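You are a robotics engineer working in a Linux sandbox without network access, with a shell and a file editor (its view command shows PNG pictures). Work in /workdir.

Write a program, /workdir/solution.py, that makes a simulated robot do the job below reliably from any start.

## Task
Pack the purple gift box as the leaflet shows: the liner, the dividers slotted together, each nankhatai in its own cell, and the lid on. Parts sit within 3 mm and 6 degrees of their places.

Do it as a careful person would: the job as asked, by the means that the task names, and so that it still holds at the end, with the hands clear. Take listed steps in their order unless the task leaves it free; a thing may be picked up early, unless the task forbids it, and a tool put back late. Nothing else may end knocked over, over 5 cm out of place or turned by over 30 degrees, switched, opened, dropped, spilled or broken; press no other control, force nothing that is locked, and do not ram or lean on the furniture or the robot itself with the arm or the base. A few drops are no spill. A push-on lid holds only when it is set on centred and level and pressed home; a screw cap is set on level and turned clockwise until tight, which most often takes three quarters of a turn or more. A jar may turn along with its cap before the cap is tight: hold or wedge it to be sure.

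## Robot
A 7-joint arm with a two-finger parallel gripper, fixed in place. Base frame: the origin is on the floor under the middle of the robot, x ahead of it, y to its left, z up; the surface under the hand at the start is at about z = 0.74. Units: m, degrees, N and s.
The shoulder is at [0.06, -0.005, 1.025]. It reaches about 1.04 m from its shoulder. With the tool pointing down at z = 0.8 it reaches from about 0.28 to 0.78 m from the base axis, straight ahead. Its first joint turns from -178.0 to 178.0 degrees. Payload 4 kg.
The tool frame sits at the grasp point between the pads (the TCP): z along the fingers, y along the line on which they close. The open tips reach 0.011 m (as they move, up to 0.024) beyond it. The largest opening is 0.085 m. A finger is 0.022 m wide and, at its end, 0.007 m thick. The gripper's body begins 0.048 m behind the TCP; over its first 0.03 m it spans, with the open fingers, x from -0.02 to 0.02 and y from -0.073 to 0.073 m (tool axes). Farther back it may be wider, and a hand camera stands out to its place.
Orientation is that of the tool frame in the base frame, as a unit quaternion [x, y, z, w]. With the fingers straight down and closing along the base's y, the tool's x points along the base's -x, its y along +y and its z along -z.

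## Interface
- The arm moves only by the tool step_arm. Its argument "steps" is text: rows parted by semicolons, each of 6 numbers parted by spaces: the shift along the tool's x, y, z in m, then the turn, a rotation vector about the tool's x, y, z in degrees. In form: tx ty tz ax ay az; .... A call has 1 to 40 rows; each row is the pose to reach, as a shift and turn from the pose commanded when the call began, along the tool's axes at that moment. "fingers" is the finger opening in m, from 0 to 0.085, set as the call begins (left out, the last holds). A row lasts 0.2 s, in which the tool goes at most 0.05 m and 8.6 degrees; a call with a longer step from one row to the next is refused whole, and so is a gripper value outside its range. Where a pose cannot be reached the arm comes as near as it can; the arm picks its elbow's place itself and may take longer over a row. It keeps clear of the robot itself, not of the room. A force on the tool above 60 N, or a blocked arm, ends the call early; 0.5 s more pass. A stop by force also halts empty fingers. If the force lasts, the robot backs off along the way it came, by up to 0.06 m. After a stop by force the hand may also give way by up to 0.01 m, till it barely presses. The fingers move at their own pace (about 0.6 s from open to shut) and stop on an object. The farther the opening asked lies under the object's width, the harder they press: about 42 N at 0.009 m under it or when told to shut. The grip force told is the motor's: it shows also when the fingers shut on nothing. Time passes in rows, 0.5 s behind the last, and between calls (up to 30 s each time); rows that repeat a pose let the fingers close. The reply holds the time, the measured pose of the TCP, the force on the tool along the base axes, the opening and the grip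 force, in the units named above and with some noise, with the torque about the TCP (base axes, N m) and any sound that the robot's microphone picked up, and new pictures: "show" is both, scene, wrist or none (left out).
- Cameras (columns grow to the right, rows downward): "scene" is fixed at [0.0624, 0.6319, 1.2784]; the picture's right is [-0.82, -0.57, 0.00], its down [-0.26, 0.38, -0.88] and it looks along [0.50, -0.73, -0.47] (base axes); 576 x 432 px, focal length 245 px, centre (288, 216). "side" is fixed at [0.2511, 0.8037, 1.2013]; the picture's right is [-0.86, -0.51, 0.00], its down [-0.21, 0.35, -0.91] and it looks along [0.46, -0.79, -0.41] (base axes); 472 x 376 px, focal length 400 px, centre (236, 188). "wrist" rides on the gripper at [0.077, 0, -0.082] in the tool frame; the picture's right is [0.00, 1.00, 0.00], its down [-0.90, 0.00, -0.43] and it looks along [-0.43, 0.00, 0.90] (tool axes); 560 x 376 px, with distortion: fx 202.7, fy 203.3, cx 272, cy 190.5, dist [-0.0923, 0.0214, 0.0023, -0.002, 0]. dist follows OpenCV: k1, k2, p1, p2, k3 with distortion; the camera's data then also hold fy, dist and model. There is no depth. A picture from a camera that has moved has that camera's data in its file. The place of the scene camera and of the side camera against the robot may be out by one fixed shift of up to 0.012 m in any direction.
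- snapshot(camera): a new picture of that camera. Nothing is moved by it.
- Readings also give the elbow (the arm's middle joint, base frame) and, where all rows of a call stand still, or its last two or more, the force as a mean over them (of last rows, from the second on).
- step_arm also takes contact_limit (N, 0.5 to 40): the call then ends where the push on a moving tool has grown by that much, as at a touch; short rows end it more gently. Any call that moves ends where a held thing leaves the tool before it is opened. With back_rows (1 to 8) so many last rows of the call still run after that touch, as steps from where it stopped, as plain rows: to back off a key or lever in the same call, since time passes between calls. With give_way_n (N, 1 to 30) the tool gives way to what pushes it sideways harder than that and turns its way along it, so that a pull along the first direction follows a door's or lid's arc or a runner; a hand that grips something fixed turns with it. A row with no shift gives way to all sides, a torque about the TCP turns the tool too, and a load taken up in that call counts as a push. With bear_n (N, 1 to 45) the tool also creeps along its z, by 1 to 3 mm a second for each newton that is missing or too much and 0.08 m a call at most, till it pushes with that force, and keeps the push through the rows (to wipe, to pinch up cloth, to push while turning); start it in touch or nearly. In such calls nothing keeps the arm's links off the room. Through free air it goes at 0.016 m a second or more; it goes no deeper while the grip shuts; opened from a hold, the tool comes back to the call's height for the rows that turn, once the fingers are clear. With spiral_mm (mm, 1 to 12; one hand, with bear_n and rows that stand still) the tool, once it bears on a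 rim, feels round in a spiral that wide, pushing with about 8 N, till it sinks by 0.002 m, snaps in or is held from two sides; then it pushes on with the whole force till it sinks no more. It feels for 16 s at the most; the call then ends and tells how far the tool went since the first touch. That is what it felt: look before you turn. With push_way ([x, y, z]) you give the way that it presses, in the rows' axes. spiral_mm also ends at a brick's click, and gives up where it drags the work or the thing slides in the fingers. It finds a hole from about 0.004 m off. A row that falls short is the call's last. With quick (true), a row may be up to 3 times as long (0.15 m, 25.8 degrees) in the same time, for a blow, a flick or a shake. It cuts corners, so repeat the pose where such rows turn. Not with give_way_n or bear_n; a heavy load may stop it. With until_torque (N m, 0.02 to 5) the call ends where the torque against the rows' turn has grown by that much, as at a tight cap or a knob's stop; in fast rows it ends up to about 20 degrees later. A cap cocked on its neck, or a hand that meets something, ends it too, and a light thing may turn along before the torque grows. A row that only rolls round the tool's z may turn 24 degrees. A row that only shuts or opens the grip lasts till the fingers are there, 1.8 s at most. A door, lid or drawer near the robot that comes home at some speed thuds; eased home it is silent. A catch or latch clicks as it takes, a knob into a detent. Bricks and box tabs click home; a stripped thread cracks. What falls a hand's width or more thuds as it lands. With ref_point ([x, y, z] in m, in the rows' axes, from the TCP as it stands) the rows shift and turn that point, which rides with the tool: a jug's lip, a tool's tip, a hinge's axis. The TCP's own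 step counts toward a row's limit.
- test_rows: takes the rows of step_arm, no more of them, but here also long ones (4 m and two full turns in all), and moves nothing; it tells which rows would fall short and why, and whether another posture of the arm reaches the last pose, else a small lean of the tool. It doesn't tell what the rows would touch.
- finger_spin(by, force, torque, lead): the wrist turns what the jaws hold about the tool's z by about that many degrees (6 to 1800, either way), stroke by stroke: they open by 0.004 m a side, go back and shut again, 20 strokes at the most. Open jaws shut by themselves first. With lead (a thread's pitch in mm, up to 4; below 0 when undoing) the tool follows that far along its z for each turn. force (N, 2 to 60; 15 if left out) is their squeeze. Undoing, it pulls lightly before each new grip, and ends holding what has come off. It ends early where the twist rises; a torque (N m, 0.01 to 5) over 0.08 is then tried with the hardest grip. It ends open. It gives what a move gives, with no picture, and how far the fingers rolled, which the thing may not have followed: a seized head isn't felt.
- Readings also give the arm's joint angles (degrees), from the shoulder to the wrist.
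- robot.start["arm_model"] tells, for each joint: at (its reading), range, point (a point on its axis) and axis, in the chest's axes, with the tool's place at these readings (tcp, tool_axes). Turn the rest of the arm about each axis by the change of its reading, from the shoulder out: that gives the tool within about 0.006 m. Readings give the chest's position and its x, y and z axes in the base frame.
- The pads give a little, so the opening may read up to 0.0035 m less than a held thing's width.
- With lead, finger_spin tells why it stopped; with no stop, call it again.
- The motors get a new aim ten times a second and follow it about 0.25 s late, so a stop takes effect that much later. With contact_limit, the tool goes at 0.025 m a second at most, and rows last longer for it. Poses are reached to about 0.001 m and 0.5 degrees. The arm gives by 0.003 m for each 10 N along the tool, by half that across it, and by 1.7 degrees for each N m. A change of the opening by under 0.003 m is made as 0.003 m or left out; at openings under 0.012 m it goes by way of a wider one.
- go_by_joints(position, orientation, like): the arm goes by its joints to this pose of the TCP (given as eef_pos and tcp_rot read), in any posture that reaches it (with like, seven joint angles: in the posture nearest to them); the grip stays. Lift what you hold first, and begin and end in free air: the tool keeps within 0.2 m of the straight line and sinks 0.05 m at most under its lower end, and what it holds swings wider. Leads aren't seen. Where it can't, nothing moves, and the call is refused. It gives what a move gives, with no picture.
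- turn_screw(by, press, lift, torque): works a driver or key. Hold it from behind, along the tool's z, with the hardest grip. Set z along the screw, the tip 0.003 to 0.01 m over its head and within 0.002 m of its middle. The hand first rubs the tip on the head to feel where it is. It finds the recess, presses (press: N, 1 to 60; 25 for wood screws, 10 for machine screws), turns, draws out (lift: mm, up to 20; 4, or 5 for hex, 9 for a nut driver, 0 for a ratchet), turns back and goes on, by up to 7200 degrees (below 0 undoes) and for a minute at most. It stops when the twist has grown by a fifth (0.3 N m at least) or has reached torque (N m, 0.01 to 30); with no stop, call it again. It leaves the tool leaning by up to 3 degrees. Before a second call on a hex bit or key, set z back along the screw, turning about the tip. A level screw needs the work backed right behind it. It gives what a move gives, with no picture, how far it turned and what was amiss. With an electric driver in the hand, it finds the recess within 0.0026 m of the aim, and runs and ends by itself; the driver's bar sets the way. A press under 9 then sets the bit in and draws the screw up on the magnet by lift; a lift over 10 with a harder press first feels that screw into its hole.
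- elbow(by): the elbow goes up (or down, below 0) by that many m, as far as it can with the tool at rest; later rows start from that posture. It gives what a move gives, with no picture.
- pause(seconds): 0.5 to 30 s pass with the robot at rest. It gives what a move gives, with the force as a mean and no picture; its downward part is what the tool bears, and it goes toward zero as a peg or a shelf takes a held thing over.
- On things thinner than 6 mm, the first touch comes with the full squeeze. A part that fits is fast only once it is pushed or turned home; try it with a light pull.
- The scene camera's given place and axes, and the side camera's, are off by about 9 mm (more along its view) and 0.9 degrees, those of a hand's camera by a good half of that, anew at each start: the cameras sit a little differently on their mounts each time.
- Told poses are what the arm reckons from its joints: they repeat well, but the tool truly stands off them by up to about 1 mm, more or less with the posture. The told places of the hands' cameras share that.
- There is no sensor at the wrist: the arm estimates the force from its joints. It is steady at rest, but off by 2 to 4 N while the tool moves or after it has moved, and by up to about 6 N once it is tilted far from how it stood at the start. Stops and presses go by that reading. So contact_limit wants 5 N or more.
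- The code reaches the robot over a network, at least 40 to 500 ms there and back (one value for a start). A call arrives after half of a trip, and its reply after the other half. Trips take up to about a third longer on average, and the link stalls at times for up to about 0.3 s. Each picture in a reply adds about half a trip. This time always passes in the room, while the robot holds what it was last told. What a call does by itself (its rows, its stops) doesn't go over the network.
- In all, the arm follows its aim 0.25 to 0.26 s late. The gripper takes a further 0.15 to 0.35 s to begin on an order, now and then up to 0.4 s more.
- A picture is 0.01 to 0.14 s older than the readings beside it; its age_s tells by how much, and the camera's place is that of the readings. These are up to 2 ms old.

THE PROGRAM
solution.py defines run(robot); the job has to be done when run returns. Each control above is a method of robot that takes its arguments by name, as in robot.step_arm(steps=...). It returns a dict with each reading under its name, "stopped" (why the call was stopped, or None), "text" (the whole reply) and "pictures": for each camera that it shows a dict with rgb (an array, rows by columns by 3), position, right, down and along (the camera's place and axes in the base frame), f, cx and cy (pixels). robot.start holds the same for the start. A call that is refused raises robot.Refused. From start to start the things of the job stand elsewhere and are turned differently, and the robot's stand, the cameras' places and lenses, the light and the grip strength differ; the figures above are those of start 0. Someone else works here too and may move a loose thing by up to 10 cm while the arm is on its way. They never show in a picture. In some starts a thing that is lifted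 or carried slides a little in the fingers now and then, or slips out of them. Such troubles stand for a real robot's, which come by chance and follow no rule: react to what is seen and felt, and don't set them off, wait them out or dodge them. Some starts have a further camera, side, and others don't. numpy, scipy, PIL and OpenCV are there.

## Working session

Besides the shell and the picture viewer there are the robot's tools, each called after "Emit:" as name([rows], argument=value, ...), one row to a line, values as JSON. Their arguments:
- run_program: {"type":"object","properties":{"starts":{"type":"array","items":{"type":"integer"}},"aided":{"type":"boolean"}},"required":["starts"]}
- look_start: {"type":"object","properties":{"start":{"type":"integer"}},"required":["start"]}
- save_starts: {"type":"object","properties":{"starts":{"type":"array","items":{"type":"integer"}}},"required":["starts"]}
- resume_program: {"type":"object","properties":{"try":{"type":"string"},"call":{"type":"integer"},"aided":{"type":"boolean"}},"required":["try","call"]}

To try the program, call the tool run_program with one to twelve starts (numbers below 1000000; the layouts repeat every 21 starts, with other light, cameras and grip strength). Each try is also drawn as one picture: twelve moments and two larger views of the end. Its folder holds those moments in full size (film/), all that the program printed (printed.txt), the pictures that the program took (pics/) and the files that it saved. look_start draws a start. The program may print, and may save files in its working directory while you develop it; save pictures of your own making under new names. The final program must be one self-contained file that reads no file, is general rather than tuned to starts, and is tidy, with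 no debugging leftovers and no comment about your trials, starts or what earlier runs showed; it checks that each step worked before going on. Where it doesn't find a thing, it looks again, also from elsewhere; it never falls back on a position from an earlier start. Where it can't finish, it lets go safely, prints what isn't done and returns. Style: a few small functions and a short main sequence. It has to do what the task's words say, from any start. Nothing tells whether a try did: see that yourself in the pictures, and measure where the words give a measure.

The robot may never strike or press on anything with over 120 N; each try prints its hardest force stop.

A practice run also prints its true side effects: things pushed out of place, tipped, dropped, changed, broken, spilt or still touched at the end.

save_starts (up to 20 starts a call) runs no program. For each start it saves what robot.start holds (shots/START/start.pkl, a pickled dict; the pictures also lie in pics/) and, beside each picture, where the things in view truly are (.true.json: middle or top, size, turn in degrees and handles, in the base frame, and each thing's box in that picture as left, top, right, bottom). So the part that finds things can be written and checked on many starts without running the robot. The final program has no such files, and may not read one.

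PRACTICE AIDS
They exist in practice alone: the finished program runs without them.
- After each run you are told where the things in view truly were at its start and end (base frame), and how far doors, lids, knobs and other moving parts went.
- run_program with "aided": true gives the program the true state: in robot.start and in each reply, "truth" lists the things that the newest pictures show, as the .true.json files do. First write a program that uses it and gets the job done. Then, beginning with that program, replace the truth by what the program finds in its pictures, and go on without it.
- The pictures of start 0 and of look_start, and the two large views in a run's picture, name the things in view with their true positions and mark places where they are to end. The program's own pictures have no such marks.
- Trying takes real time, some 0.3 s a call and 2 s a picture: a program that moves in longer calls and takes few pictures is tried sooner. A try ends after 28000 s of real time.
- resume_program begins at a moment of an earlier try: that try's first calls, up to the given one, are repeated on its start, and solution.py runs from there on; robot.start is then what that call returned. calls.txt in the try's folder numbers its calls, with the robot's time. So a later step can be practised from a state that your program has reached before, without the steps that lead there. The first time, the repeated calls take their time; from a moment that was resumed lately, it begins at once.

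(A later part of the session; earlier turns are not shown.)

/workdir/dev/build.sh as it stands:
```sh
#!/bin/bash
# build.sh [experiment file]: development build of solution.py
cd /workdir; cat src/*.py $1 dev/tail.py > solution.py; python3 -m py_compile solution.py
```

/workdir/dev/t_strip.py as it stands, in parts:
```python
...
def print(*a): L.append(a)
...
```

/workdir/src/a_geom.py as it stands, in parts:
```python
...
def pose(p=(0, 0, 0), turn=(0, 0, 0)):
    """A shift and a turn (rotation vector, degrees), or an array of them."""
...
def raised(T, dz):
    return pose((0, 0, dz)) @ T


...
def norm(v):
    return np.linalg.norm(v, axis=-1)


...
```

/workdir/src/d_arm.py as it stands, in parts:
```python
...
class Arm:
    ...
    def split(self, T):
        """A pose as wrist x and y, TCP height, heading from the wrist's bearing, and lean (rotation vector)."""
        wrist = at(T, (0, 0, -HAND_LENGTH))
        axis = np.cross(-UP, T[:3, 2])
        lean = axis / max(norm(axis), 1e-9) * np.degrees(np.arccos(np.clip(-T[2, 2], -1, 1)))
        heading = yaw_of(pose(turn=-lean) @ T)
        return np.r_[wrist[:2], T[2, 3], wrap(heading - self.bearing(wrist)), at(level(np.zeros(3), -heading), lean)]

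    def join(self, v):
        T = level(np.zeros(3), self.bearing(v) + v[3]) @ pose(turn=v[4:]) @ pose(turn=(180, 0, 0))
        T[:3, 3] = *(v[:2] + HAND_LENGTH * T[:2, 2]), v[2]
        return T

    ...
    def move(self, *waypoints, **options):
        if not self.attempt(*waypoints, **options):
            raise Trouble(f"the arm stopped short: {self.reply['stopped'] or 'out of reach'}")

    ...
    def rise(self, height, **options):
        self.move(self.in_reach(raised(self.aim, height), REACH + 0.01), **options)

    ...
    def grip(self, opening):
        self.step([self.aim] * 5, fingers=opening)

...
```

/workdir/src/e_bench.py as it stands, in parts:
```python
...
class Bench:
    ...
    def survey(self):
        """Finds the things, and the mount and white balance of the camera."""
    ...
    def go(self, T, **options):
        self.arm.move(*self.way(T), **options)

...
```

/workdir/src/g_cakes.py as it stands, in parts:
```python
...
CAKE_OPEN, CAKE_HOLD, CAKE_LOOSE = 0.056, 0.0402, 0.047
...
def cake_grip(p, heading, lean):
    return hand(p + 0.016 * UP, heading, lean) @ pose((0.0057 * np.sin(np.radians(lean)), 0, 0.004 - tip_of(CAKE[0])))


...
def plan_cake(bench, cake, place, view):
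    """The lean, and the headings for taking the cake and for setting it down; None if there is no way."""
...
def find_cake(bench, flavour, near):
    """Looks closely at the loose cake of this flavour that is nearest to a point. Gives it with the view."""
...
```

```bash
cd /workdir && python3 - <<'EOF'
import glob
for d in sorted(glob.glob('/workdir/runs/039*')):
    print(d); fl=''; out=[]
    for l in open(d+'/notes.txt'):
        if 'flicker' in l: fl+='*'
        if 'CAKE' in l: print(' '.join(out)); print(l.strip()); out=[]
        if 'GRIP' in l:
            p=l.split(); F=(float(p[4])+float(p[7]))/2; s='%s:%.1f/%.1f'%(p[2][5],float(p[6])*1e3-40,F)
            if fl or float(p[4])>4: s='[%s:%.1f/%s/%s>%.1f/%s%s]'%(p[2][5],float(p[3])*1e3-40,p[4],p[5],float(p[6])*1e3-40,p[7],fl)
            out.append(s); fl=''
    print(' '.join(out))
EOF
```

```text
/workdir/runs/039_start152

[12] CAKE cocoa 0
8:1.6/0.8 6:1.3/1.9 4:1.6/1.2 2:1.3/2.7 8:1.3/1.4 6:1.6/1.1 4:1.6/3.0 2:1.3/3.0 8:1.6/2.0 6:1.3/0.1 4:1.3/1.9 2:1.6/0.9 8:1.6/1.1 6:1.6/1.1 4:1.3/2.5 2:1.3/3.5 8:1.3/1.5 6:1.3/0.6 4:0.8/2.0 2:1.6/2.0 8:1.3/0.5 6:1.3/0.1 4:0.8/1.9 2:1.3/0.9 8:1.3/0.8 6:1.6/0.8 4:1.6/2.2 2:0.8/2.2 8:0.8/1.1 6:1.3/0.8 4:1.3/0.1 2:1.3/2.5
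[144] CAKE rose 0
8:1.6/0.9 6:1.6/2.0 4:1.6/3.6 [2:0.0/0.0/2.2>0.0/0.0*] 8:1.3/0.1 6:1.3/0.0 4:0.0/0.1 2:0.0/0.1 8:1.3/0.1 6:1.3/0.1 4:0.0/0.1 2:0.0/0.1 8:1.3/0.1 6:1.3/0.1 4:0.0/0.0 2:0.0/0.1 8:1.3/0.1 6:1.3/0.1 4:0.0/0.1 2:0.0/0.1 8:1.3/0.0 6:1.3/0.1 4:0.0/0.1 2:0.0/0.1 8:1.3/0.1 6:1.3/0.1 4:0.0/0.1 2:0.0/0.1 8:1.3/0.1 6:1.3/0.1 4:0.0/0.1 2:0.0/0.1
[276] CAKE pistachio 0
8:1.6/1.0 6:1.6/3.2 4:1.6/1.6 2:1.6/2.6 8:1.6/1.6 6:1.6/1.0 4:1.6/2.7 2:1.6/3.1 8:1.6/1.8 6:1.3/0.5 4:1.6/2.6 2:1.3/2.4 8:1.3/1.1 6:1.3/0.9 4:1.6/2.9 [2:1.3/8.3/1.5>1.3/7.9] 8:1.6/0.9 6:1.6/2.5 4:1.6/1.9 2:1.3/2.0 8:1.6/2.4 6:1.3/0.4 4:1.3/1.9 2:1.6/1.8 8:1.6/0.8 6:1.6/3.0 4:1.6/1.3 2:0.8/1.8 8:1.6/1.7 6:1.3/0.1 4:1.3/2.6 2:1.3/1.0
[408] CAKE rose 0
8:1.3/1.1 6:1.6/1.2 4:1.3/1.3 2:1.6/1.9 8:1.3/0.0 6:1.6/0.8 4:1.3/1.8 2:1.6/1.9 8:1.3/0.2 6:1.3/1.8 4:1.3/1.1 2:1.3/2.4 8:1.6/2.2 6:1.6/1.1 4:1.6/2.5 2:1.3/2.6 8:1.6/1.9 6:1.3/0.2 4:1.3/2.4 2:1.6/1.4 8:1.3/0.2 6:1.6/0.6 4:1.3/1.6 2:1.3/1.2 8:1.3/0.9 6:1.6/0.9 4:1.3/2.3 2:1.3/1.2 8:1.6/1.0 6:1.3/0.0 4:1.6/3.0 2:0.8/2.4
[540] CAKE pistachio 0
8:1.6/0.9 6:1.6/2.0 4:1.6/0.9 2:1.6/2.5 8:1.3/0.7 6:1.3/0.7 4:1.3/2.2 2:1.6/1.7 8:1.3/0.2 6:1.6/0.9 4:1.6/2.4 2:1.6/4.0 8:1.3/0.8 6:1.6/1.5 4:1.6/2.5 2:1.3/0.4 8:1.3/0.2 6:1.3/0.1 4:0.8/1.8 2:0.8/1.1 8:1.3/1.0 6:1.3/0.7 4:1.6/2.6 2:1.6/1.1 8:1.3/0.2 6:1.3/0.1 4:1.6/2.5 2:1.3/2.9 8:1.3/1.6 6:1.3/0.7 4:1.3/2.9 2:1.3/1.4
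[672] CAKE pistachio 0
8:1.6/1.6 6:1.6/2.6 4:1.6/2.0 2:1.6/2.8 8:1.6/1.6 6:1.6/0.5 4:1.6/2.7 2:1.6/3.0 8:1.6/1.6 6:1.6/1.1 4:1.6/2.5 2:1.6/3.3 8:1.6/1.8 6:1.6/1.2 4:1.6/2.5 2:1.6/3.2 8:1.6/1.9 6:1.6/1.1 4:1.6/2.3 2:1.6/4.0 8:1.6/1.9 6:1.6/1.5 4:1.6/2.4 2:1.6/3.3 8:1.6/1.5 6:1.6/1.1 4:1.6/2.2 2:1.6/3.3 8:1.6/1.3 6:1.6/1.6 4:1.6/2.5 2:1.6/3.6
/workdir/runs/039_start157

[12] CAKE cocoa 0
8:1.6/0.5 6:1.6/1.3 4:1.6/1.9 2:1.6/2.0 8:1.6/1.1 6:1.6/1.1 4:1.6/1.9 2:1.6/2.2 8:1.6/0.9 6:1.6/1.9 4:1.6/1.6 2:1.6/1.9 8:1.6/0.8 6:1.2/1.0 4:1.6/1.9 2:1.6/2.2 8:1.6/1.1 6:1.6/1.4 4:1.6/1.5 2:1.2/1.7 8:1.6/0.8 6:1.6/1.6 4:1.6/1.9 2:1.6/2.0 8:1.6/0.9 6:1.6/1.2 4:1.2/1.4 2:1.6/2.7 8:1.6/1.1 6:1.6/1.1 4:1.6/1.9 2:1.6/1.4
[144] CAKE rose 0
8:1.6/0.9 6:1.6/0.9 4:1.6/1.5 2:1.2/1.6 8:1.6/1.0 6:1.6/1.6 4:1.2/1.1 2:1.2/0.3 8:1.2/0.2 6:1.6/0.6 4:1.6/1.4 2:1.2/1.2 8:1.6/1.2 6:1.2/1.2 [4:9.6/0.1/2.3>8.4/2.2**] 2:1.2/1.2 8:1.6/1.3 6:1.2/0.9 4:1.6/0.3 2:0.8/1.1 8:1.6/1.1 6:1.2/1.1 4:1.6/2.0 2:1.2/1.2 8:1.2/0.4 6:1.2/0.2 4:1.2/1.4 2:1.2/0.7 8:1.6/0.7 6:1.2/0.7 [4:1.2/18.5/2.2>1.6/1.6*] 2:1.2/1.4
[276] CAKE cocoa 0
8:1.2/0.2 6:1.6/1.3 4:1.6/1.5 2:1.2/1.6 8:1.6/1.2 6:1.6/1.6 4:1.2/0.9 2:1.6/2.0 8:1.2/0.1 6:1.2/0.2 4:1.2/0.6 2:1.2/1.7 8:1.2/0.7 6:1.2/0.1 4:1.6/2.1 2:1.6/1.7 8:1.2/0.2 6:1.2/0.3 4:1.6/1.4 2:1.2/1.0 8:1.6/1.1 6:0.8/0.8 4:1.2/1.0 2:1.6/2.0 8:1.6/0.3 6:1.6/1.4 4:1.6/1.9 2:1.2/1.4 8:1.6/0.8 6:1.2/0.1 4:1.2/1.0 2:1.2/0.7
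[408] CAKE rose 0
8:1.6/0.5 6:1.2/0.6 [4:1.2/16.1/1.4>1.6/1.7*] 2:1.2/0.4 8:1.6/0.9 6:1.2/1.0 4:1.2/2.0 2:0.8/1.5 8:1.6/0.7 6:1.6/1.9 4:1.6/1.6 2:1.6/1.9 8:1.2/0.1 6:1.2/0.1 4:0.8/1.1 [2:0.8/16.9/1.5>1.6/1.2*] 8:1.2/0.5 6:1.6/0.6 4:1.2/0.9 2:1.2/1.6 8:1.6/0.8 6:1.6/1.1 4:1.6/1.4 2:1.2/1.6 8:1.6/0.8 6:0.8/0.8 4:1.2/0.3 2:1.2/1.7 8:1.6/1.4 6:1.6/1.0 4:1.2/1.3 [2:0.4/17.9/1.3>1.2/1.2*]
[540] CAKE rose 0
8:1.6/0.3 6:1.2/0.8 4:1.2/0.5 2:1.2/1.1 8:1.2/0.7 6:1.2/0.2 4:1.2/1.0 2:0.8/1.7 8:1.6/1.1 6:1.2/0.9 4:1.2/0.4 2:1.2/1.1 8:1.6/0.6 6:1.2/0.0 4:0.8/1.0 [2:1.2/18.0/1.3>7.2/1.9*] 8:1.2/0.9 6:1.6/0.1 4:1.6/1.4 2:1.6/1.6 8:1.6/1.1 6:1.2/0.7 4:1.2/0.2 2:1.6/2.1 8:1.2/0.4 6:1.2/1.6 4:1.2/0.3 2:1.6/2.0 8:1.2/0.2 6:1.6/0.4 4:1.2/1.1 [2:1.2/13.7/1.3>2.4/0.1*]
[672] CAKE cocoa 0
8:1.6/0.6 6:1.2/0.4 4:1.6/0.9 2:1.6/2.0 8:1.6/0.8 6:1.2/0.5 [4:1.6/1.4/2.7>1.6/1.7*] 2:1.6/2.2 8:1.2/0.6 6:1.6/0.6 4:1.6/1.6 2:1.2/1.8 8:1.6/0.6 6:1.6/1.7 4:1.6/1.8 2:0.8/1.2 8:1.6/1.1 6:1.6/0.7 4:1.2/0.8 2:1.6/2.0 8:1.2/0.4 6:1.6/0.5 4:1.6/1.9 2:1.2/0.8 8:1.2/0.5 6:1.6/0.4 4:1.6/1.5 2:1.2/1.1 8:1.6/1.4 6:1.2/0.9 4:1.6/2.0 2:1.2/1.2
```

```bash
cd /workdir && cat > dev/e12.py <<'EOF'


def run(robot):
    bench = Bench(Arm(robot)); arm = bench.arm; bench.survey(); rng = np.random.default_rng(0)
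    cakes = sorted(bench.cakes, key=lambda c: -float(norm(c.p[:2] - arm.shoulder[:2]) < 0.75) * min(norm(c.p - o.p) for o in bench.cakes if o is not c))[:5]
    for cake in cakes:
        cake, view = find_cake(bench, cake.flavour, cake.p)
        lean, heading, _ = plan_cake(bench, cake, bench.clearing[:3, 3], view)
        bench.go(raised(cake_grip(cake.p, heading, lean), 0.03), fingers=CAKE_OPEN); print('CAKE', cake.flavour, lean)
        for k in range(30):
            G = cake_grip(cake.p, heading + rng.uniform(-12, 12), lean) @ pose((0, rng.uniform(-0.0008, 0.0008), 0))
            arm.move(G, rest=1); out = []
            for asked in (0.0408, 0.0406, 0.0404, 0.0402, 0.04):
                t = arm.reply['time']
                try: arm.grip(asked)
                except Trouble: out.append('FLICKER')
                out.append('%.1f/%.1f' % (arm.gap * 1e3 - 40, arm.reply['finger_force']))
                if arm.reply['finger_force'] > 0.55: break
                arm.grip(CAKE_OPEN)
            try: arm.move(raised(G, 0.015), G, pace=0.015)
            except Trouble: out.append('LOST')
            out.append('>%.1f' % arm.reply['finger_force'])
            print('TRY', ','.join(out))
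            arm.grip(CAKE_OPEN)
        arm.rise(0.05)
EOF
dev/build.sh dev/e12.py; cat > dev/gr3.py <<'EOF'
import glob,sys,collections
for d in sorted(glob.glob(f'/workdir/runs/{sys.argv[1]}*')):
    L=open(d+'/notes.txt').read().splitlines(); T=[l.split()[2] for l in L if 'TRY' in l]; F=sorted(float(t.split('>')[1]) for t in T)
    print(d[14:],len(T),'attempts',sorted(collections.Counter(t.count('/') for t in T).items()),'final F',F[:6],F[len(F)//2],F[-3:],[l for l in L if 'CRASH' in l])
    print('   ',' '.join(t for t in T if 'FLICK' in t or 'LOST' in t or t.count('/')>3 or float(t.split('>')[1])>4))
EOF
```

```text
(no output)
```

Emit:
run_program(starts=[152,157,151,153])

```text
start 152: the program ran to its end; ended at 1299 s after 721 calls; force stops 0; side effects: none; picture: runs/040_start152/film.png
truly, at the start (base frame, m): gift box middle [0.702, -0.114, 0.748], turned -86.0 degrees; gold liner middle [0.507, -0.356, 0.752], turned -86.0 degrees; long divider middle [0.556, -0.098, 0.755], turned -90.0 degrees; long divider middle [0.53, -0.098, 0.755], turned -90.0 degrees; short divider middle [0.504, -0.098, 0.755], turned -90.0 degrees; short divider middle [0.478, -0.098, 0.755], turned -90.0 degrees; short divider middle [0.452, -0.098, 0.755], turned -90.0 degrees; pistachio nankhatai middle [0.434, 0.166, 0.754], turned -154.0 degrees; pistachio nankhatai middle [0.606, 0.072, 0.758], turned 66.0 degrees; pistachio nankhatai middle [0.644, 0.227, 0.758], turned -114.0 degrees; pistachio nankhatai middle [0.748, 0.108, 0.758], turned 71.0 degrees; rose nankhatai middle [0.917, 0.191, 0.754], turned -18.0 degrees; rose nankhatai middle [0.602, 0.16, 0.758], turned -90.0 degrees; rose nankhatai middle [0.53, 0.222, 0.758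], turned 71.0 degrees; rose nankhatai middle [0.436, 0.08, 0.754], turned 88.0 degrees; cocoa nankhatai middle [0.534, 0.09, 0.758], turned -90.0 degrees
truly, at the end (base frame, m): gift box middle [0.702, -0.114, 0.748], turned -86.0 degrees; gold liner middle [0.507, -0.356, 0.752], turned -86.0 degrees; long divider middle [0.556, -0.098, 0.755], turned -90.0 degrees; long divider middle [0.53, -0.098, 0.755], turned -90.0 degrees; short divider middle [0.504, -0.098, 0.755], turned -90.0 degrees; short divider middle [0.478, -0.098, 0.755], turned -90.0 degrees; short divider middle [0.452, -0.098, 0.755], turned -90.0 degrees; pistachio nankhatai middle [0.431, 0.163, 0.754], turned -155.0 degrees; pistachio nankhatai middle [0.606, 0.072, 0.758], turned 66.0 degrees; pistachio nankhatai middle [0.644, 0.227, 0.758], turned -114.0 degrees; pistachio nankhatai middle [0.749, 0.108, 0.758], turned 76.0 degrees; rose nankhatai middle [0.917, 0.191, 0.754], turned -18.0 degrees; rose nankhatai middle [0.602, 0.16, 0.758], turned -90.0 degrees; rose nankhatai middle [0.527, 0.221, 0.758], turned 70.0 degrees; rose nankhatai middle [0.432, 0.079, 0.754], turned 90.0 degrees; cocoa nankhatai middle [0.534, 0.09, 0.758], turned -90.0 degrees

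start 157: the program ran to its end; ended at 1616 s after 811 calls; force stops 0; side effects: none; picture: runs/040_start157/film.png
truly, at the start (base frame, m): gift box middle [0.706, -0.083, 0.748], turned -89.0 degrees; gold liner middle [0.52, -0.361, 0.752], turned -90.0 degrees; long divider middle [0.553, -0.081, 0.755], turned -91.0 degrees; long divider middle [0.527, -0.081, 0.755], turned -91.0 degrees; short divider middle [0.501, -0.08, 0.755], turned -91.0 degrees; short divider middle [0.475, -0.08, 0.755], turned -91.0 degrees; short divider middle [0.449, -0.079, 0.755], turned -91.0 degrees; pistachio nankhatai middle [0.534, 0.23, 0.758], turned -90.0 degrees; pistachio nankhatai middle [0.602, 0.23, 0.758], turned -90.0 degrees; pistachio nankhatai middle [0.67, 0.23, 0.758], turned -90.0 degrees; pistachio nankhatai middle [0.738, 0.23, 0.758], turned -90.0 degrees; rose nankhatai middle [0.528, 0.122, 0.758], turned -102.0 degrees; rose nankhatai middle [0.602, 0.16, 0.758], turned -90.0 degrees; rose nankhatai middle [0.447, 0.265, 0.754], turned -133.0 degrees; rose nankhatai middle [0.737, 0.101, 0.758], turned -42.0 degrees; cocoa nankhatai middle [0.595, 0.395, 0.754], turned -98.0 degrees
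truly, at the end (base frame, m): gift box middle [0.706, -0.083, 0.748], turned -89.0 degrees; gold liner middle [0.52, -0.361, 0.752], turned -90.0 degrees; long divider middle [0.553, -0.081, 0.755], turned -91.0 degrees; long divider middle [0.527, -0.081, 0.755], turned -91.0 degrees; short divider middle [0.501, -0.08, 0.755], turned -91.0 degrees; short divider middle [0.475, -0.08, 0.755], turned -91.0 degrees; short divider middle [0.449, -0.079, 0.755], turned -91.0 degrees; pistachio nankhatai middle [0.534, 0.23, 0.758], turned -90.0 degrees; pistachio nankhatai middle [0.602, 0.23, 0.758], turned -90.0 degrees; pistachio nankhatai middle [0.67, 0.23, 0.758], turned -90.0 degrees; pistachio nankhatai middle [0.738, 0.23, 0.758], turned -90.0 degrees; rose nankhatai middle [0.528, 0.121, 0.758], turned -101.0 degrees; rose nankhatai middle [0.602, 0.16, 0.758], turned -90.0 degrees; rose nankhatai middle [0.444, 0.262, 0.754], turned -134.0 degrees; rose nankhatai middle [0.737, 0.102, 0.758], turned -39.0 degrees; cocoa nankhatai middle [0.598, 0.397, 0.754], turned -99.0 degrees

start 151: the program ran to its end; ended at 1909 s after 913 calls; force stops 0; side effects: none; picture: runs/040_start151/film.png
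truly, at the start (base frame, m): gift box middle [0.647, -0.092, 0.748], turned -95.0 degrees; gold liner middle [0.455, -0.398, 0.752], turned -88.0 degrees; long divider middle [0.503, -0.093, 0.755], turned -89.0 degrees; long divider middle [0.477, -0.093, 0.755], turned -89.0 degrees; short divider middle [0.451, -0.093, 0.755], turned -89.0 degrees; short divider middle [0.425, -0.094, 0.755], turned -89.0 degrees; short divider middle [0.399, -0.094, 0.755], turned -89.0 degrees; pistachio nankhatai middle [0.388, 0.09, 0.754], turned -96.0 degrees; pistachio nankhatai middle [0.491, 0.192, 0.758], turned -67.0 degrees; pistachio nankhatai middle [0.474, 0.292, 0.754], turned -31.0 degrees; pistachio nankhatai middle [0.675, 0.237, 0.758], turned -76.0 degrees; rose nankhatai middle [0.415, 0.194, 0.754], turned 169.0 degrees; rose nankhatai middle [0.552, 0.16, 0.758], turned -90.0 degrees; rose nankhatai middle [0.54, 0.36, 0.754], turned 99.0 degrees; rose nankhatai middle [0.877, 0.29, 0.754], turned -49.0 degrees; cocoa nankhatai middle [0.48, 0.11, 0.758], turned -4.0 degrees
truly, at the end (base frame, m): gift box middle [0.647, -0.092, 0.748], turned -95.0 degrees; gold liner middle [0.455, -0.398, 0.752], turned -88.0 degrees; long divider middle [0.503, -0.093, 0.755], turned -89.0 degrees; long divider middle [0.477, -0.093, 0.755], turned -89.0 degrees; short divider middle [0.451, -0.093, 0.755], turned -89.0 degrees; short divider middle [0.425, -0.094, 0.755], turned -89.0 degrees; short divider middle [0.399, -0.094, 0.755], turned -89.0 degrees; pistachio nankhatai middle [0.384, 0.088, 0.754], turned -97.0 degrees; pistachio nankhatai middle [0.481, 0.213, 0.758], turned -68.0 degrees; pistachio nankhatai middle [0.496, 0.309, 0.754], turned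 27.0 degrees; pistachio nankhatai middle [0.671, 0.254, 0.758], turned -82.0 degrees; rose nankhatai middle [0.415, 0.194, 0.754], turned 169.0 degrees; rose nankhatai middle [0.541, 0.179, 0.758], turned -91.0 degrees; rose nankhatai middle [0.539, 0.358, 0.754], turned 103.0 degrees; rose nankhatai middle [0.877, 0.29, 0.754], turned -49.0 degrees; cocoa nankhatai middle [0.464, 0.129, 0.758], turned -6.0 degrees

start 153: the program ran to its end; ended at 1362 s after 771 calls; force stops 0; side effects: none; picture: runs/040_start153/film.png
truly, at the start (base frame, m): gift box middle [0.689, -0.064, 0.748], turned -100.0 degrees; gold liner middle [0.52, -0.328, 0.752], turned -82.0 degrees; long divider middle [0.554, -0.031, 0.755], turned -89.0 degrees; long divider middle [0.528, -0.032, 0.755], turned -89.0 degrees; short divider middle [0.502, -0.032, 0.755], turned -89.0 degrees; short divider middle [0.476, -0.033, 0.755], turned -89.0 degrees; short divider middle [0.45, -0.033, 0.755], turned -89.0 degrees; pistachio nankhatai middle [0.596, 0.42, 0.754], turned 90.0 degrees; pistachio nankhatai middle [0.43, 0.189, 0.754], turned -116.0 degrees; pistachio nankhatai middle [0.635, 0.275, 0.758], turned 71.0 degrees; pistachio nankhatai middle [0.926, 0.267, 0.754], turned 113.0 degrees; rose nankhatai middle [0.52, 0.172, 0.758], turned 6.0 degrees; rose nankhatai middle [0.602, 0.21, 0.758], turned -90.0 degrees; rose nankhatai middle [0.67, 0.21, 0.758], turned -90.0 degrees; rose nankhatai middle [0.456, 0.323, 0.754], turned -133.0 degrees; cocoa nankhatai middle [0.74, 0.251, 0.758], turned 12.0 degrees
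truly, at the end (base frame, m): gift box middle [0.689, -0.064, 0.748], turned -100.0 degrees; gold liner middle [0.52, -0.328, 0.752], turned -82.0 degrees; long divider middle [0.554, -0.031, 0.755], turned -89.0 degrees; long divider middle [0.528, -0.032, 0.755], turned -89.0 degrees; short divider middle [0.502, -0.032, 0.755], turned -89.0 degrees; short divider middle [0.476, -0.033, 0.755], turned -89.0 degrees; short divider middle [0.45, -0.033, 0.755], turned -89.0 degrees; pistachio nankhatai middle [0.598, 0.422, 0.754], turned 93.0 degrees; pistachio nankhatai middle [0.424, 0.185, 0.754], turned -118.0 degrees; pistachio nankhatai middle [0.635, 0.275, 0.758], turned 71.0 degrees; pistachio nankhatai middle [0.926, 0.267, 0.754], turned 113.0 degrees; rose nankhatai middle [0.52, 0.172, 0.758], turned 6.0 degrees; rose nankhatai middle [0.602, 0.21, 0.758], turned -90.0 degrees; rose nankhatai middle [0.67, 0.21, 0.758], turned -90.0 degrees; rose nankhatai middle [0.453, 0.32, 0.754], turned -125.0 degrees; cocoa nankhatai middle [0.74, 0.252, 0.758], turned 21.0 degrees
```

```bash
cd /workdir && python3 dev/gr3.py 040
```

```text
040_start151 150 attempts [(1, 89), (2, 25), (3, 16), (4, 2), (5, 18)] final F [0.0, 0.0, 0.0, 0.0, 0.0, 0.0] 1.3 [2.7, 2.7, 3.0] []
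    0.7/0.5,1.1/0.5,1.1/0.5,0.7/2.1,>2.5 1.6/0.5,0.5/0.1,0.5/0.0,0.5/0.0,0.5/0.1,>0.1 0.5/0.1,0.5/0.0,0.5/0.1,0.5/0.1,0.5/0.1,>0.2 0.5/0.1,0.5/0.1,0.5/0.1,0.5/0.2,0.5/0.1,>0.1 0.5/0.0,0.5/0.1,0.5/0.2,0.5/0.0,0.5/0.1,>0.1 0.5/0.0,0.5/0.1,0.5/0.1,0.5/0.1,0.5/0.1,>0.1 1.6/0.1,0.5/0.1,0.5/0.1,0.5/0.1,0.5/0.1,>0.1 0.5/0.0,0.5/0.1,0.5/0.1,0.5/0.0,0.5/0.1,>0.1 0.5/0.2,0.5/0.1,0.5/0.1,0.5/0.1,0.5/0.1,>0.0 0.5/0.1,0.5/0.2,0.5/0.0,0.5/0.0,0.5/0.0,>0.0 0.5/0.1,0.5/0.1,0.5/0.0,0.5/0.1,0.5/0.0,>0.1 0.5/0.0,0.5/0.1,0.5/0.0,0.5/0.1,0.5/0.0,>0.2 0.5/0.1,0.5/0.1,0.5/0.0,0.5/0.1,0.5/0.1,>0.2 0.5/0.1,0.5/0.0,0.5/0.0,0.5/0.1,0.5/0.2,>0.0 0.5/0.0,0.5/0.0,0.5/0.0,0.5/0.0,0.5/0.0,>0.0 0.5/0.1,0.5/0.1,0.5/0.0,0.5/0.1,0.5/0.1,>0.1 0.5/0.1,0.5/0.0,0.5/0.1,0.5/0.0,0.5/0.0,>0.0 0.5/0.4,0.7/0.3,0.7/0.0,0.7/0.1,-0.4/0.1,>0.0 0.7/0.1,0.7/0.0,0.7/0.0,0.7/0.1,-0.4/0.0,>0.1 1.1/0.5,1.1/0.1,1.1/0.5,0.7/1.9,>2.1
040_start152 150 attempts [(1, 112), (2, 28), (3, 10)] final F [0.0, 0.1, 0.1, 0.1, 0.2, 0.2] 1.4 [2.6, 2.7, 2.8] []
    
040_start153 150 attempts [(1, 100), (2, 27), (3, 23)] final F [0.0, 0.0, 0.0, 0.1, 0.1, 0.1] 1.2 [2.4, 2.4, 2.5] []
    
040_start157 150 attempts [(1, 79), (2, 51), (3, 18), (4, 2)] final F [0.0, 0.1, 0.1, 0.1, 0.2, 0.2] 1.0 [1.8, 1.9, 2.0] []
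    1.2/0.1,1.2/0.1,1.2/0.4,1.2/0.6,>0.2 1.2/0.1,0.8/0.4,1.2/0.2,0.8/1.8,>1.4
```

```bash
cd /workdir && wc -l src/*.py && cat src/g_cakes.py && cat dev/e12.py && cat dev/build.sh
```

```text
  142 src/a_geom.py
  163 src/b_view.py
  164 src/c_edges.py
  162 src/d_arm.py
  229 src/e_bench.py
  247 src/f_parts.py
  239 src/f_strays.py
  273 src/g_cakes.py
   42 src/h_main.py
 1661 total


# ---------------------------------------------------------------- finding the nankhatai
FLAVOURS = ('pistachio', 'rose', 'cocoa')
FLOWER = dict(pistachio=(-1, 0, 0), rose=(0, -1, 0), cocoa=(0, 0, 1))  # how the flower on top stands out
GRAIN = 0.00025  # the pixel size of a straightened picture of it


class Cake:
    def __init__(self, flavour, p):
        self.flavour, self.p = flavour, p


def ring(step, inner, outer):
    """An averaging kernel."""
    ticks = np.arange(-round(outer / step), round(outer / step) + 1) * step
    r = np.hypot(*np.meshgrid(ticks, ticks))
    kernel = ((r >= inner) & (r < outer)).astype(np.float32)
    return kernel / kernel.sum()


def spot_cakes(plan):
    """Round patches of the three colours, as cakes on the table or on the tray."""
    def mean(mask, inner, outer):
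        return cv2.filter2D(plan.masks[mask], -1, ring(plan.step, inner, outer))

    scores = np.array([mean(f, 0, 0.018) - mean(f, 0.025, 0.031) for f in FLAVOURS])
    best, table, cakes = scores.max(0), mean('table', 0.03, 0.042), []
    while best.max() > 0.45:
        i = np.unravel_index(best.argmax(), best.shape)
        cakes.append(Cake(FLAVOURS[scores[:, i[0], i[1]].argmax()], np.r_[plan.points[i][:2], TABLE + FLOOR * (table[i] < 0.35)]))
        cakes[-1].score = best[i], table[i]  #D
        best[norm(plan.points - plan.points[i]) < 0.035] = 0
    return cakes


def fine_detail(image):
    return cv2.GaussianBlur(image, (0, 0), 2) - cv2.GaussianBlur(image, (0, 0), 10)


@cache
def flower_models():
    """A dot with five round it, at all its turns."""
    grid = np.dstack(np.meshgrid(*[np.arange(-60, 61) * GRAIN] * 2))
    models = []
    for turn in range(0, 72, 9):
        dots = [(0, 0)] + [at(level((0, 0, 0), turn + 72 * i), (0.0042, 0, 0))[:2] for i in range(5)]
        model = np.min([norm(grid - dot) for dot in dots], 0) < 0.00145
        models.append(fine_detail(cv2.GaussianBlur(model.astype(np.float32), (0, 0), 1.2))[30:-30, 30:-30])
    return models


def flower(view, flavour, top, reach=0.008):
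    """Where the flower on a cake shows, level with top and within reach of it; None if it does not."""
    ticks = np.arange(-round(reach / GRAIN) - 30, round(reach / GRAIN) + 31) * GRAIN
    points = top + np.dstack([*np.meshgrid(ticks, ticks), np.zeros((len(ticks),) * 2)])
    image = fine_detail(view.sample(np.log(np.maximum(view.rgb, 0) + 6) @ np.float32(FLOWER[flavour]), points))
    score = np.max([cv2.matchTemplate(image, model, cv2.TM_CCOEFF_NORMED) for model in flower_models()], 0)
    i = np.unravel_index(score.argmax(), score.shape)
    found = points[i[0] + 30, i[1] + 30]
    flower.score = score[i]  #D
    return found if score[i] > 0.6 and view.framed(found[None])[0] else None


def list_cakes(bench, views, centre, half):
    """Brings the list of loose cakes up to date with what these views show."""
    plan = bench.plan(views, centre, half, TABLE + 0.022, 0.003)
    seen = cv2.erode(plan.seen, np.ones((17, 17)), borderValue=0)

    def in_sight(cake):
        j, i = np.round((cake.p[:2] - plan.points[0, 0, :2]) / plan.step).astype(int)
        return 0 <= min(i, j) and max(i, j) < len(seen) and seen[i, j]

    def loose(cake):
        return np.any(abs(at(inv(bench.where['box']), cake.p))[:2] > np.array(BOX[:2]) / 2)

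    bench.cakes = [c for c in bench.cakes if not in_sight(c)] + [c for c in spot_cakes(plan) if in_sight(c) and loose(c)]


def triangulate(sightings, guess):
    """The point nearest to the rays (view, point), held loosely to the guessed height."""
    A, b = [0.1 * UP[None]], [0.1 * guess[2:]]
    for view, point in sightings:
        way = point - view.camera[:3, 3]
        across = np.eye(3) - np.outer(way, way) / (way @ way)
        A, b = A + [across], b + [across @ point]
    return np.linalg.lstsq(np.concatenate(A), np.concatenate(b), rcond=None)[0]


# ---------------------------------------------------------------- packing the nankhatai
CAKE_OPEN, CAKE_HOLD, CAKE_LOOSE = 0.056, 0.0402, 0.047
CAKE_HOVER = 0.036


def cake_grip(p, heading, lean):
    return hand(p + 0.016 * UP, heading, lean) @ pose((0.0057 * np.sin(np.radians(lean)), 0, 0.004 - tip_of(CAKE[0])))


def clutter(view, cake):
    """A function that tells how high the cloth or the tray's rim may stand under given points."""
    a, b, _ = chroma(cv2.GaussianBlur(view.rgb, (0, 0), 1))
    colours = view.colours()
    other = ~(colours['table'] | colours['pistachio'] | colours['rose'] | colours['purple'])
    heights = (other * np.where(b - a < -0.15, 0.05, 0.017)).astype(np.float32)

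    def under(points):
        low = points * (1, 1, 0) + (TABLE + 0.015) * UP
        known = view.sees(low) & (norm(low[:, :2] - cake.p[:2]) > 0.027)
        return TABLE + view.sample(heights, low[None])[0] * known
    return under


def set_downs(bench, relief, p, lean, spare):
    """Tool poses that let a cake go over p, as low as the fingers allow, with their costs."""
    arm, points = bench.arm, hand_points(CAKE_LOOSE)
    for heading in yaw_of(bench.where['liner']) + np.arange(0, 360, 15):
        T = cake_grip(p, heading, lean)
        if (arm.reaches(T, raised(T, CAKE_HOVER), reach=REACH + 0.008 - spare)
                and bench.off_leaflet(at(T, points)).min() > 0.006 + spare):
            drop = max(0.0, relief.rise(at(T, points), 2) + 0.002)
            yield 1000 * drop + 0.03 * abs(arm.split(T)[3]), heading, drop


def pick_ups(bench, relief, cake, lean, under):
    """Headings for taking a cake, with costs that grow as the room round the hand shrinks."""
    arm, points = bench.arm, hand_points(CAKE_OPEN)
    for turn in range(-120, 121, 8):
        T = cake_grip(cake.p, arm.bearing(cake.p) + turn, lean)
        if arm.reaches(T, raised(T, 0.04)):
            world = at(T, points)
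            low, room = world[world[:, 2] < TABLE + 0.055], bench.off_leaflet(world).min()
            tight = [relief.rise(low, margin) > -0.002 for margin in (2, 5, 9)]
            if room > 0.004 and not tight[0]:
                near = np.concatenate([low, cake.p + (low - cake.p) * (1.2, 1.2, 1)])
                soft = np.mean(np.maximum(under(near) - near[:, 2], 0))
                yield 10 * sum(tight) + 1500 * max(0.0, 0.02 - room) + 3000 * soft + 0.03 * abs(turn), arm.bearing(cake.p) + turn


def plan_cake(bench, cake, place, view):
    """The lean, and the headings for taking the cake and for setting it down; None if there is no way."""
    here, there, under = Relief(bench, cake.p, cake), Relief(bench, place, cake), clutter(view, cake)
    best = (np.inf,)
    for lean in range(0, 73, 4):
        if 0.4 * lean < best[0]:
            up = min(pick_ups(bench, here, cake, lean, under), default=None)
            down = up and min(set_downs(bench, there, place, lean, 0.007), default=None)
            if down:
                best = min(best, (0.4 * lean + up[0] + down[0], lean, up[1], down[1]))
    print('   plan', np.array(best))  #D
    return best[1:] or None


def find_cake(bench, flavour, near):
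    """Looks closely at the loose cake of this flavour that is nearest to a point. Gives it with the view."""
    overviews, view, looked_at = bench.overviews(), None, np.full(3, np.inf)
    for _ in range(10):
        cake = min((c for c in bench.cakes if c.flavour == flavour), key=lambda c: norm(c.p - near), default=None)
        if cake is None:
            if not (views := next(overviews, None)):
                break
            list_cakes(bench, views, (0.6, 0.15), 0.7)
        elif norm(cake.p - looked_at) > 0.04:
            looked_at, view = cake.p, bench.look_at(cake.p, 0.11)
            list_cakes(bench, [view], cake.p, 0.2)
            if not any(c.flavour == flavour and norm(c.p - cake.p) < 0.015 for c in bench.cakes): print('   NOTE gone from', cake.p)  #D
        elif (top := flower(view, flavour, cake.p + CAKE[2] * UP)) is not None:
            print('   cake', looked_at, cake.p, getattr(cake, 'score', 0), flower.score, top)  #D
            cake.p = top - CAKE[2] * UP
            return cake, view
        else:
            print('   NOTE no flower', cake.p, flower.score)  #D
            bench.cakes.remove(cake)
    raise Trouble(f'no {flavour} nankhatai is to be seen')


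def take_cake(bench, cake, first, heading, lean):
    """Picks a cake up. Gives where its top is in the tool frame."""
    arm, top = bench.arm, cake.p + CAKE[2] * UP
    second = bench.look(raised(cake_grip(cake.p, heading, lean), 0.04), fingers=CAKE_OPEN)
    again = flower(second, cake.flavour, top)
    print('   again', flower.score, again is not None and (again - top) * 1e3)  #D
    if again is None:
        raise Trouble('it is no longer where it was')
    top = triangulate([(first, top), (second, again)], top) if norm(again - top) < 0.003 else again
    grasp = cake_grip(top - CAKE[2] * UP, heading, lean)
    arm.move(raised(grasp, 0.02))
    if not arm.lower(grasp, 6):
        raise Trouble('the fingers met something')
    before = top  #D
    if (top := flower(arm.look(fingers=CAKE_HOLD, rest=5), cake.flavour, top)) is None:
        raise Trouble('the fingers missed it')
    print('   gap', arm.gap, arm.reply['finger_force'], flower.score, (top - before) @ arm.tool[:3, :3] * 1e3)  #D
    held = at(inv(arm.tool), top) * (1, 0, 1)
    arm.load, bench.refuge = at(inv(arm.tool), top + corners(CAKE) - CAKE[2] * UP), arm.aim
    arm.rise(0.03, pace=0.015)
    return held


def set_cake(bench, cake, place, held, lean):
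    """Lets the cake in the hand go over a place."""
    arm = bench.arm
    options = [(cost + 0.1 * abs(wrap(heading - yaw_of(arm.aim))), heading, drop)
               for cost, heading, drop in set_downs(bench, Relief(bench, place, cake), place, lean, 0)]
    if not options:
        raise Trouble('its place is out of reach')
    _, heading, drop = min(options)
    T = cake_grip(place, heading, lean)
    T[:2, 3] += (place - at(T, held))[:2]
    bench.go(raised(T, drop + 0.016))
    arm.settle(raised(T, drop + 0.012), held[None], 0.0006)
    down = raised(arm.aim, -0.012)
    arm.lower(down, 6)
    print('   set', (at(arm.tool, held) - place) * 1e3, drop * 1e3)  #D
    if arm.tool[2, 3] > down[2, 3] + 0.003:
        raise Trouble('it met something on the way down')
    arm.release(CAKE_LOOSE)
    bench.cakes.remove(cake)
    arm.rise(0.03, pace=0.02)


def make_room(bench, cake):
    """Moves the loose cake nearest to this one out of the way."""
    other = min((c for c in bench.cakes if c is not cake), key=lambda c: norm(c.p - cake.p), default=None)
    if other is None or norm(other.p - cake.p) > 0.2:
        raise Trouble('the hand cannot get at it')
    p = bench.clearing[:3, 3]
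    place = bench.bare_spot(bench.plan([bench.look_at(p, 0.26)], p, 0.25, TABLE), (0.1, 0.1), p)[:3, 3]
    other, view = find_cake(bench, other.flavour, other.p)
    if not (plan := plan_cake(bench, other, place, view)):
        raise Trouble('the hand cannot get at it')
    lean, heading, _ = plan
    set_cake(bench, other, place, take_cake(bench, other, view, heading, lean), lean)
    bench.cakes.append(Cake(other.flavour, place))


class Filling:
    """A cell and the flavour that belongs in it."""

    def __init__(self, flavour, row, column):
        self.name = f'{flavour} nankhatai in row {row + 1}, column {column + 1}'
        self.flavour, self.cell = flavour, np.array(((column - 1.5) * PITCH, (1 - row) * PITCH, 0))

    def place(self, bench):
        return at(bench.where['liner'], self.cell)

    def do(self, bench):
        cake, view = find_cake(bench, self.flavour, bench.arm.shoulder)
        while not (plan := plan_cake(bench, cake, self.place(bench), view)):
            make_room(bench, cake)
            cake, view = find_cake(bench, cake.flavour, cake.p)
        lean, heading, final = plan
        held = take_cake(bench, cake, view, heading, lean)
        for back in (0, 0.13):
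            hover = raised(cake_grip(self.place(bench), final, lean), CAKE_HOVER) @ pose((0, 0, -back))
            view = bench.look(bench.arm.in_reach(hover))
            top = flower(view, self.flavour, at(view.tool, held))
            print('   in hand', flower.score, top is not None and (at(inv(view.tool), top) - held) * 1e3, bench.arm.gap, bench.arm.reply['finger_force'])  #D
            if top is None:
                raise Trouble('it does not sit in the fingers as it should')
            if bench.track('liner', view, [(level(top - CAKE[2] * UP, 0), solid_blocks(CAKE), 0.002)]):
                return set_cake(bench, cake, self.place(bench), held, lean)
        raise Trouble('the box is not to be seen')

    def done(self, bench):
        view = bench.locate('liner')
        top = flower(view, self.flavour, self.place(bench) + CAKE[2] * UP)
        print('   landed', flower.score, top is not None and (at(inv(bench.where['liner']), top) - self.cell) * 1e3)  #D
        if top is not None:
            bench.filled.append(self.cell)
        return top is not None


LEAFLET_PATTERN = ('pcrp', 'rccr', 'prcp')  # the rows of cells from far to near, each from left to right


def run(robot):
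    bench = Bench(Arm(robot)); arm = bench.arm; bench.survey(); rng = np.random.default_rng(0)
    cakes = sorted(bench.cakes, key=lambda c: -float(norm(c.p[:2] - arm.shoulder[:2]) < 0.75) * min(norm(c.p - o.p) for o in bench.cakes if o is not c))[:5]
    for cake in cakes:
        cake, view = find_cake(bench, cake.flavour, cake.p)
        lean, heading, _ = plan_cake(bench, cake, bench.clearing[:3, 3], view)
        bench.go(raised(cake_grip(cake.p, heading, lean), 0.03), fingers=CAKE_OPEN); print('CAKE', cake.flavour, lean)
        for k in range(30):
            G = cake_grip(cake.p, heading + rng.uniform(-12, 12), lean) @ pose((0, rng.uniform(-0.0008, 0.0008), 0))
            arm.move(G, rest=1); out = []
            for asked in (0.0408, 0.0406, 0.0404, 0.0402, 0.04):
                t = arm.reply['time']
                try: arm.grip(asked)
                except Trouble: out.append('FLICKER')
                out.append('%.1f/%.1f' % (arm.gap * 1e3 - 40, arm.reply['finger_force']))
                if arm.reply['finger_force'] > 0.55: break
                arm.grip(CAKE_OPEN)
            try: arm.move(raised(G, 0.015), G, pace=0.015)
            except Trouble: out.append('LOST')
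            out.append('>%.1f' % arm.reply['finger_force'])
            print('TRY', ','.join(out))
            arm.grip(CAKE_OPEN)
        arm.rise(0.05)
#!/bin/bash
# build.sh [experiment file]: development build of solution.py
cd /workdir; cat src/*.py $1 dev/tail.py > solution.py; python3 -m py_compile solution.py
```

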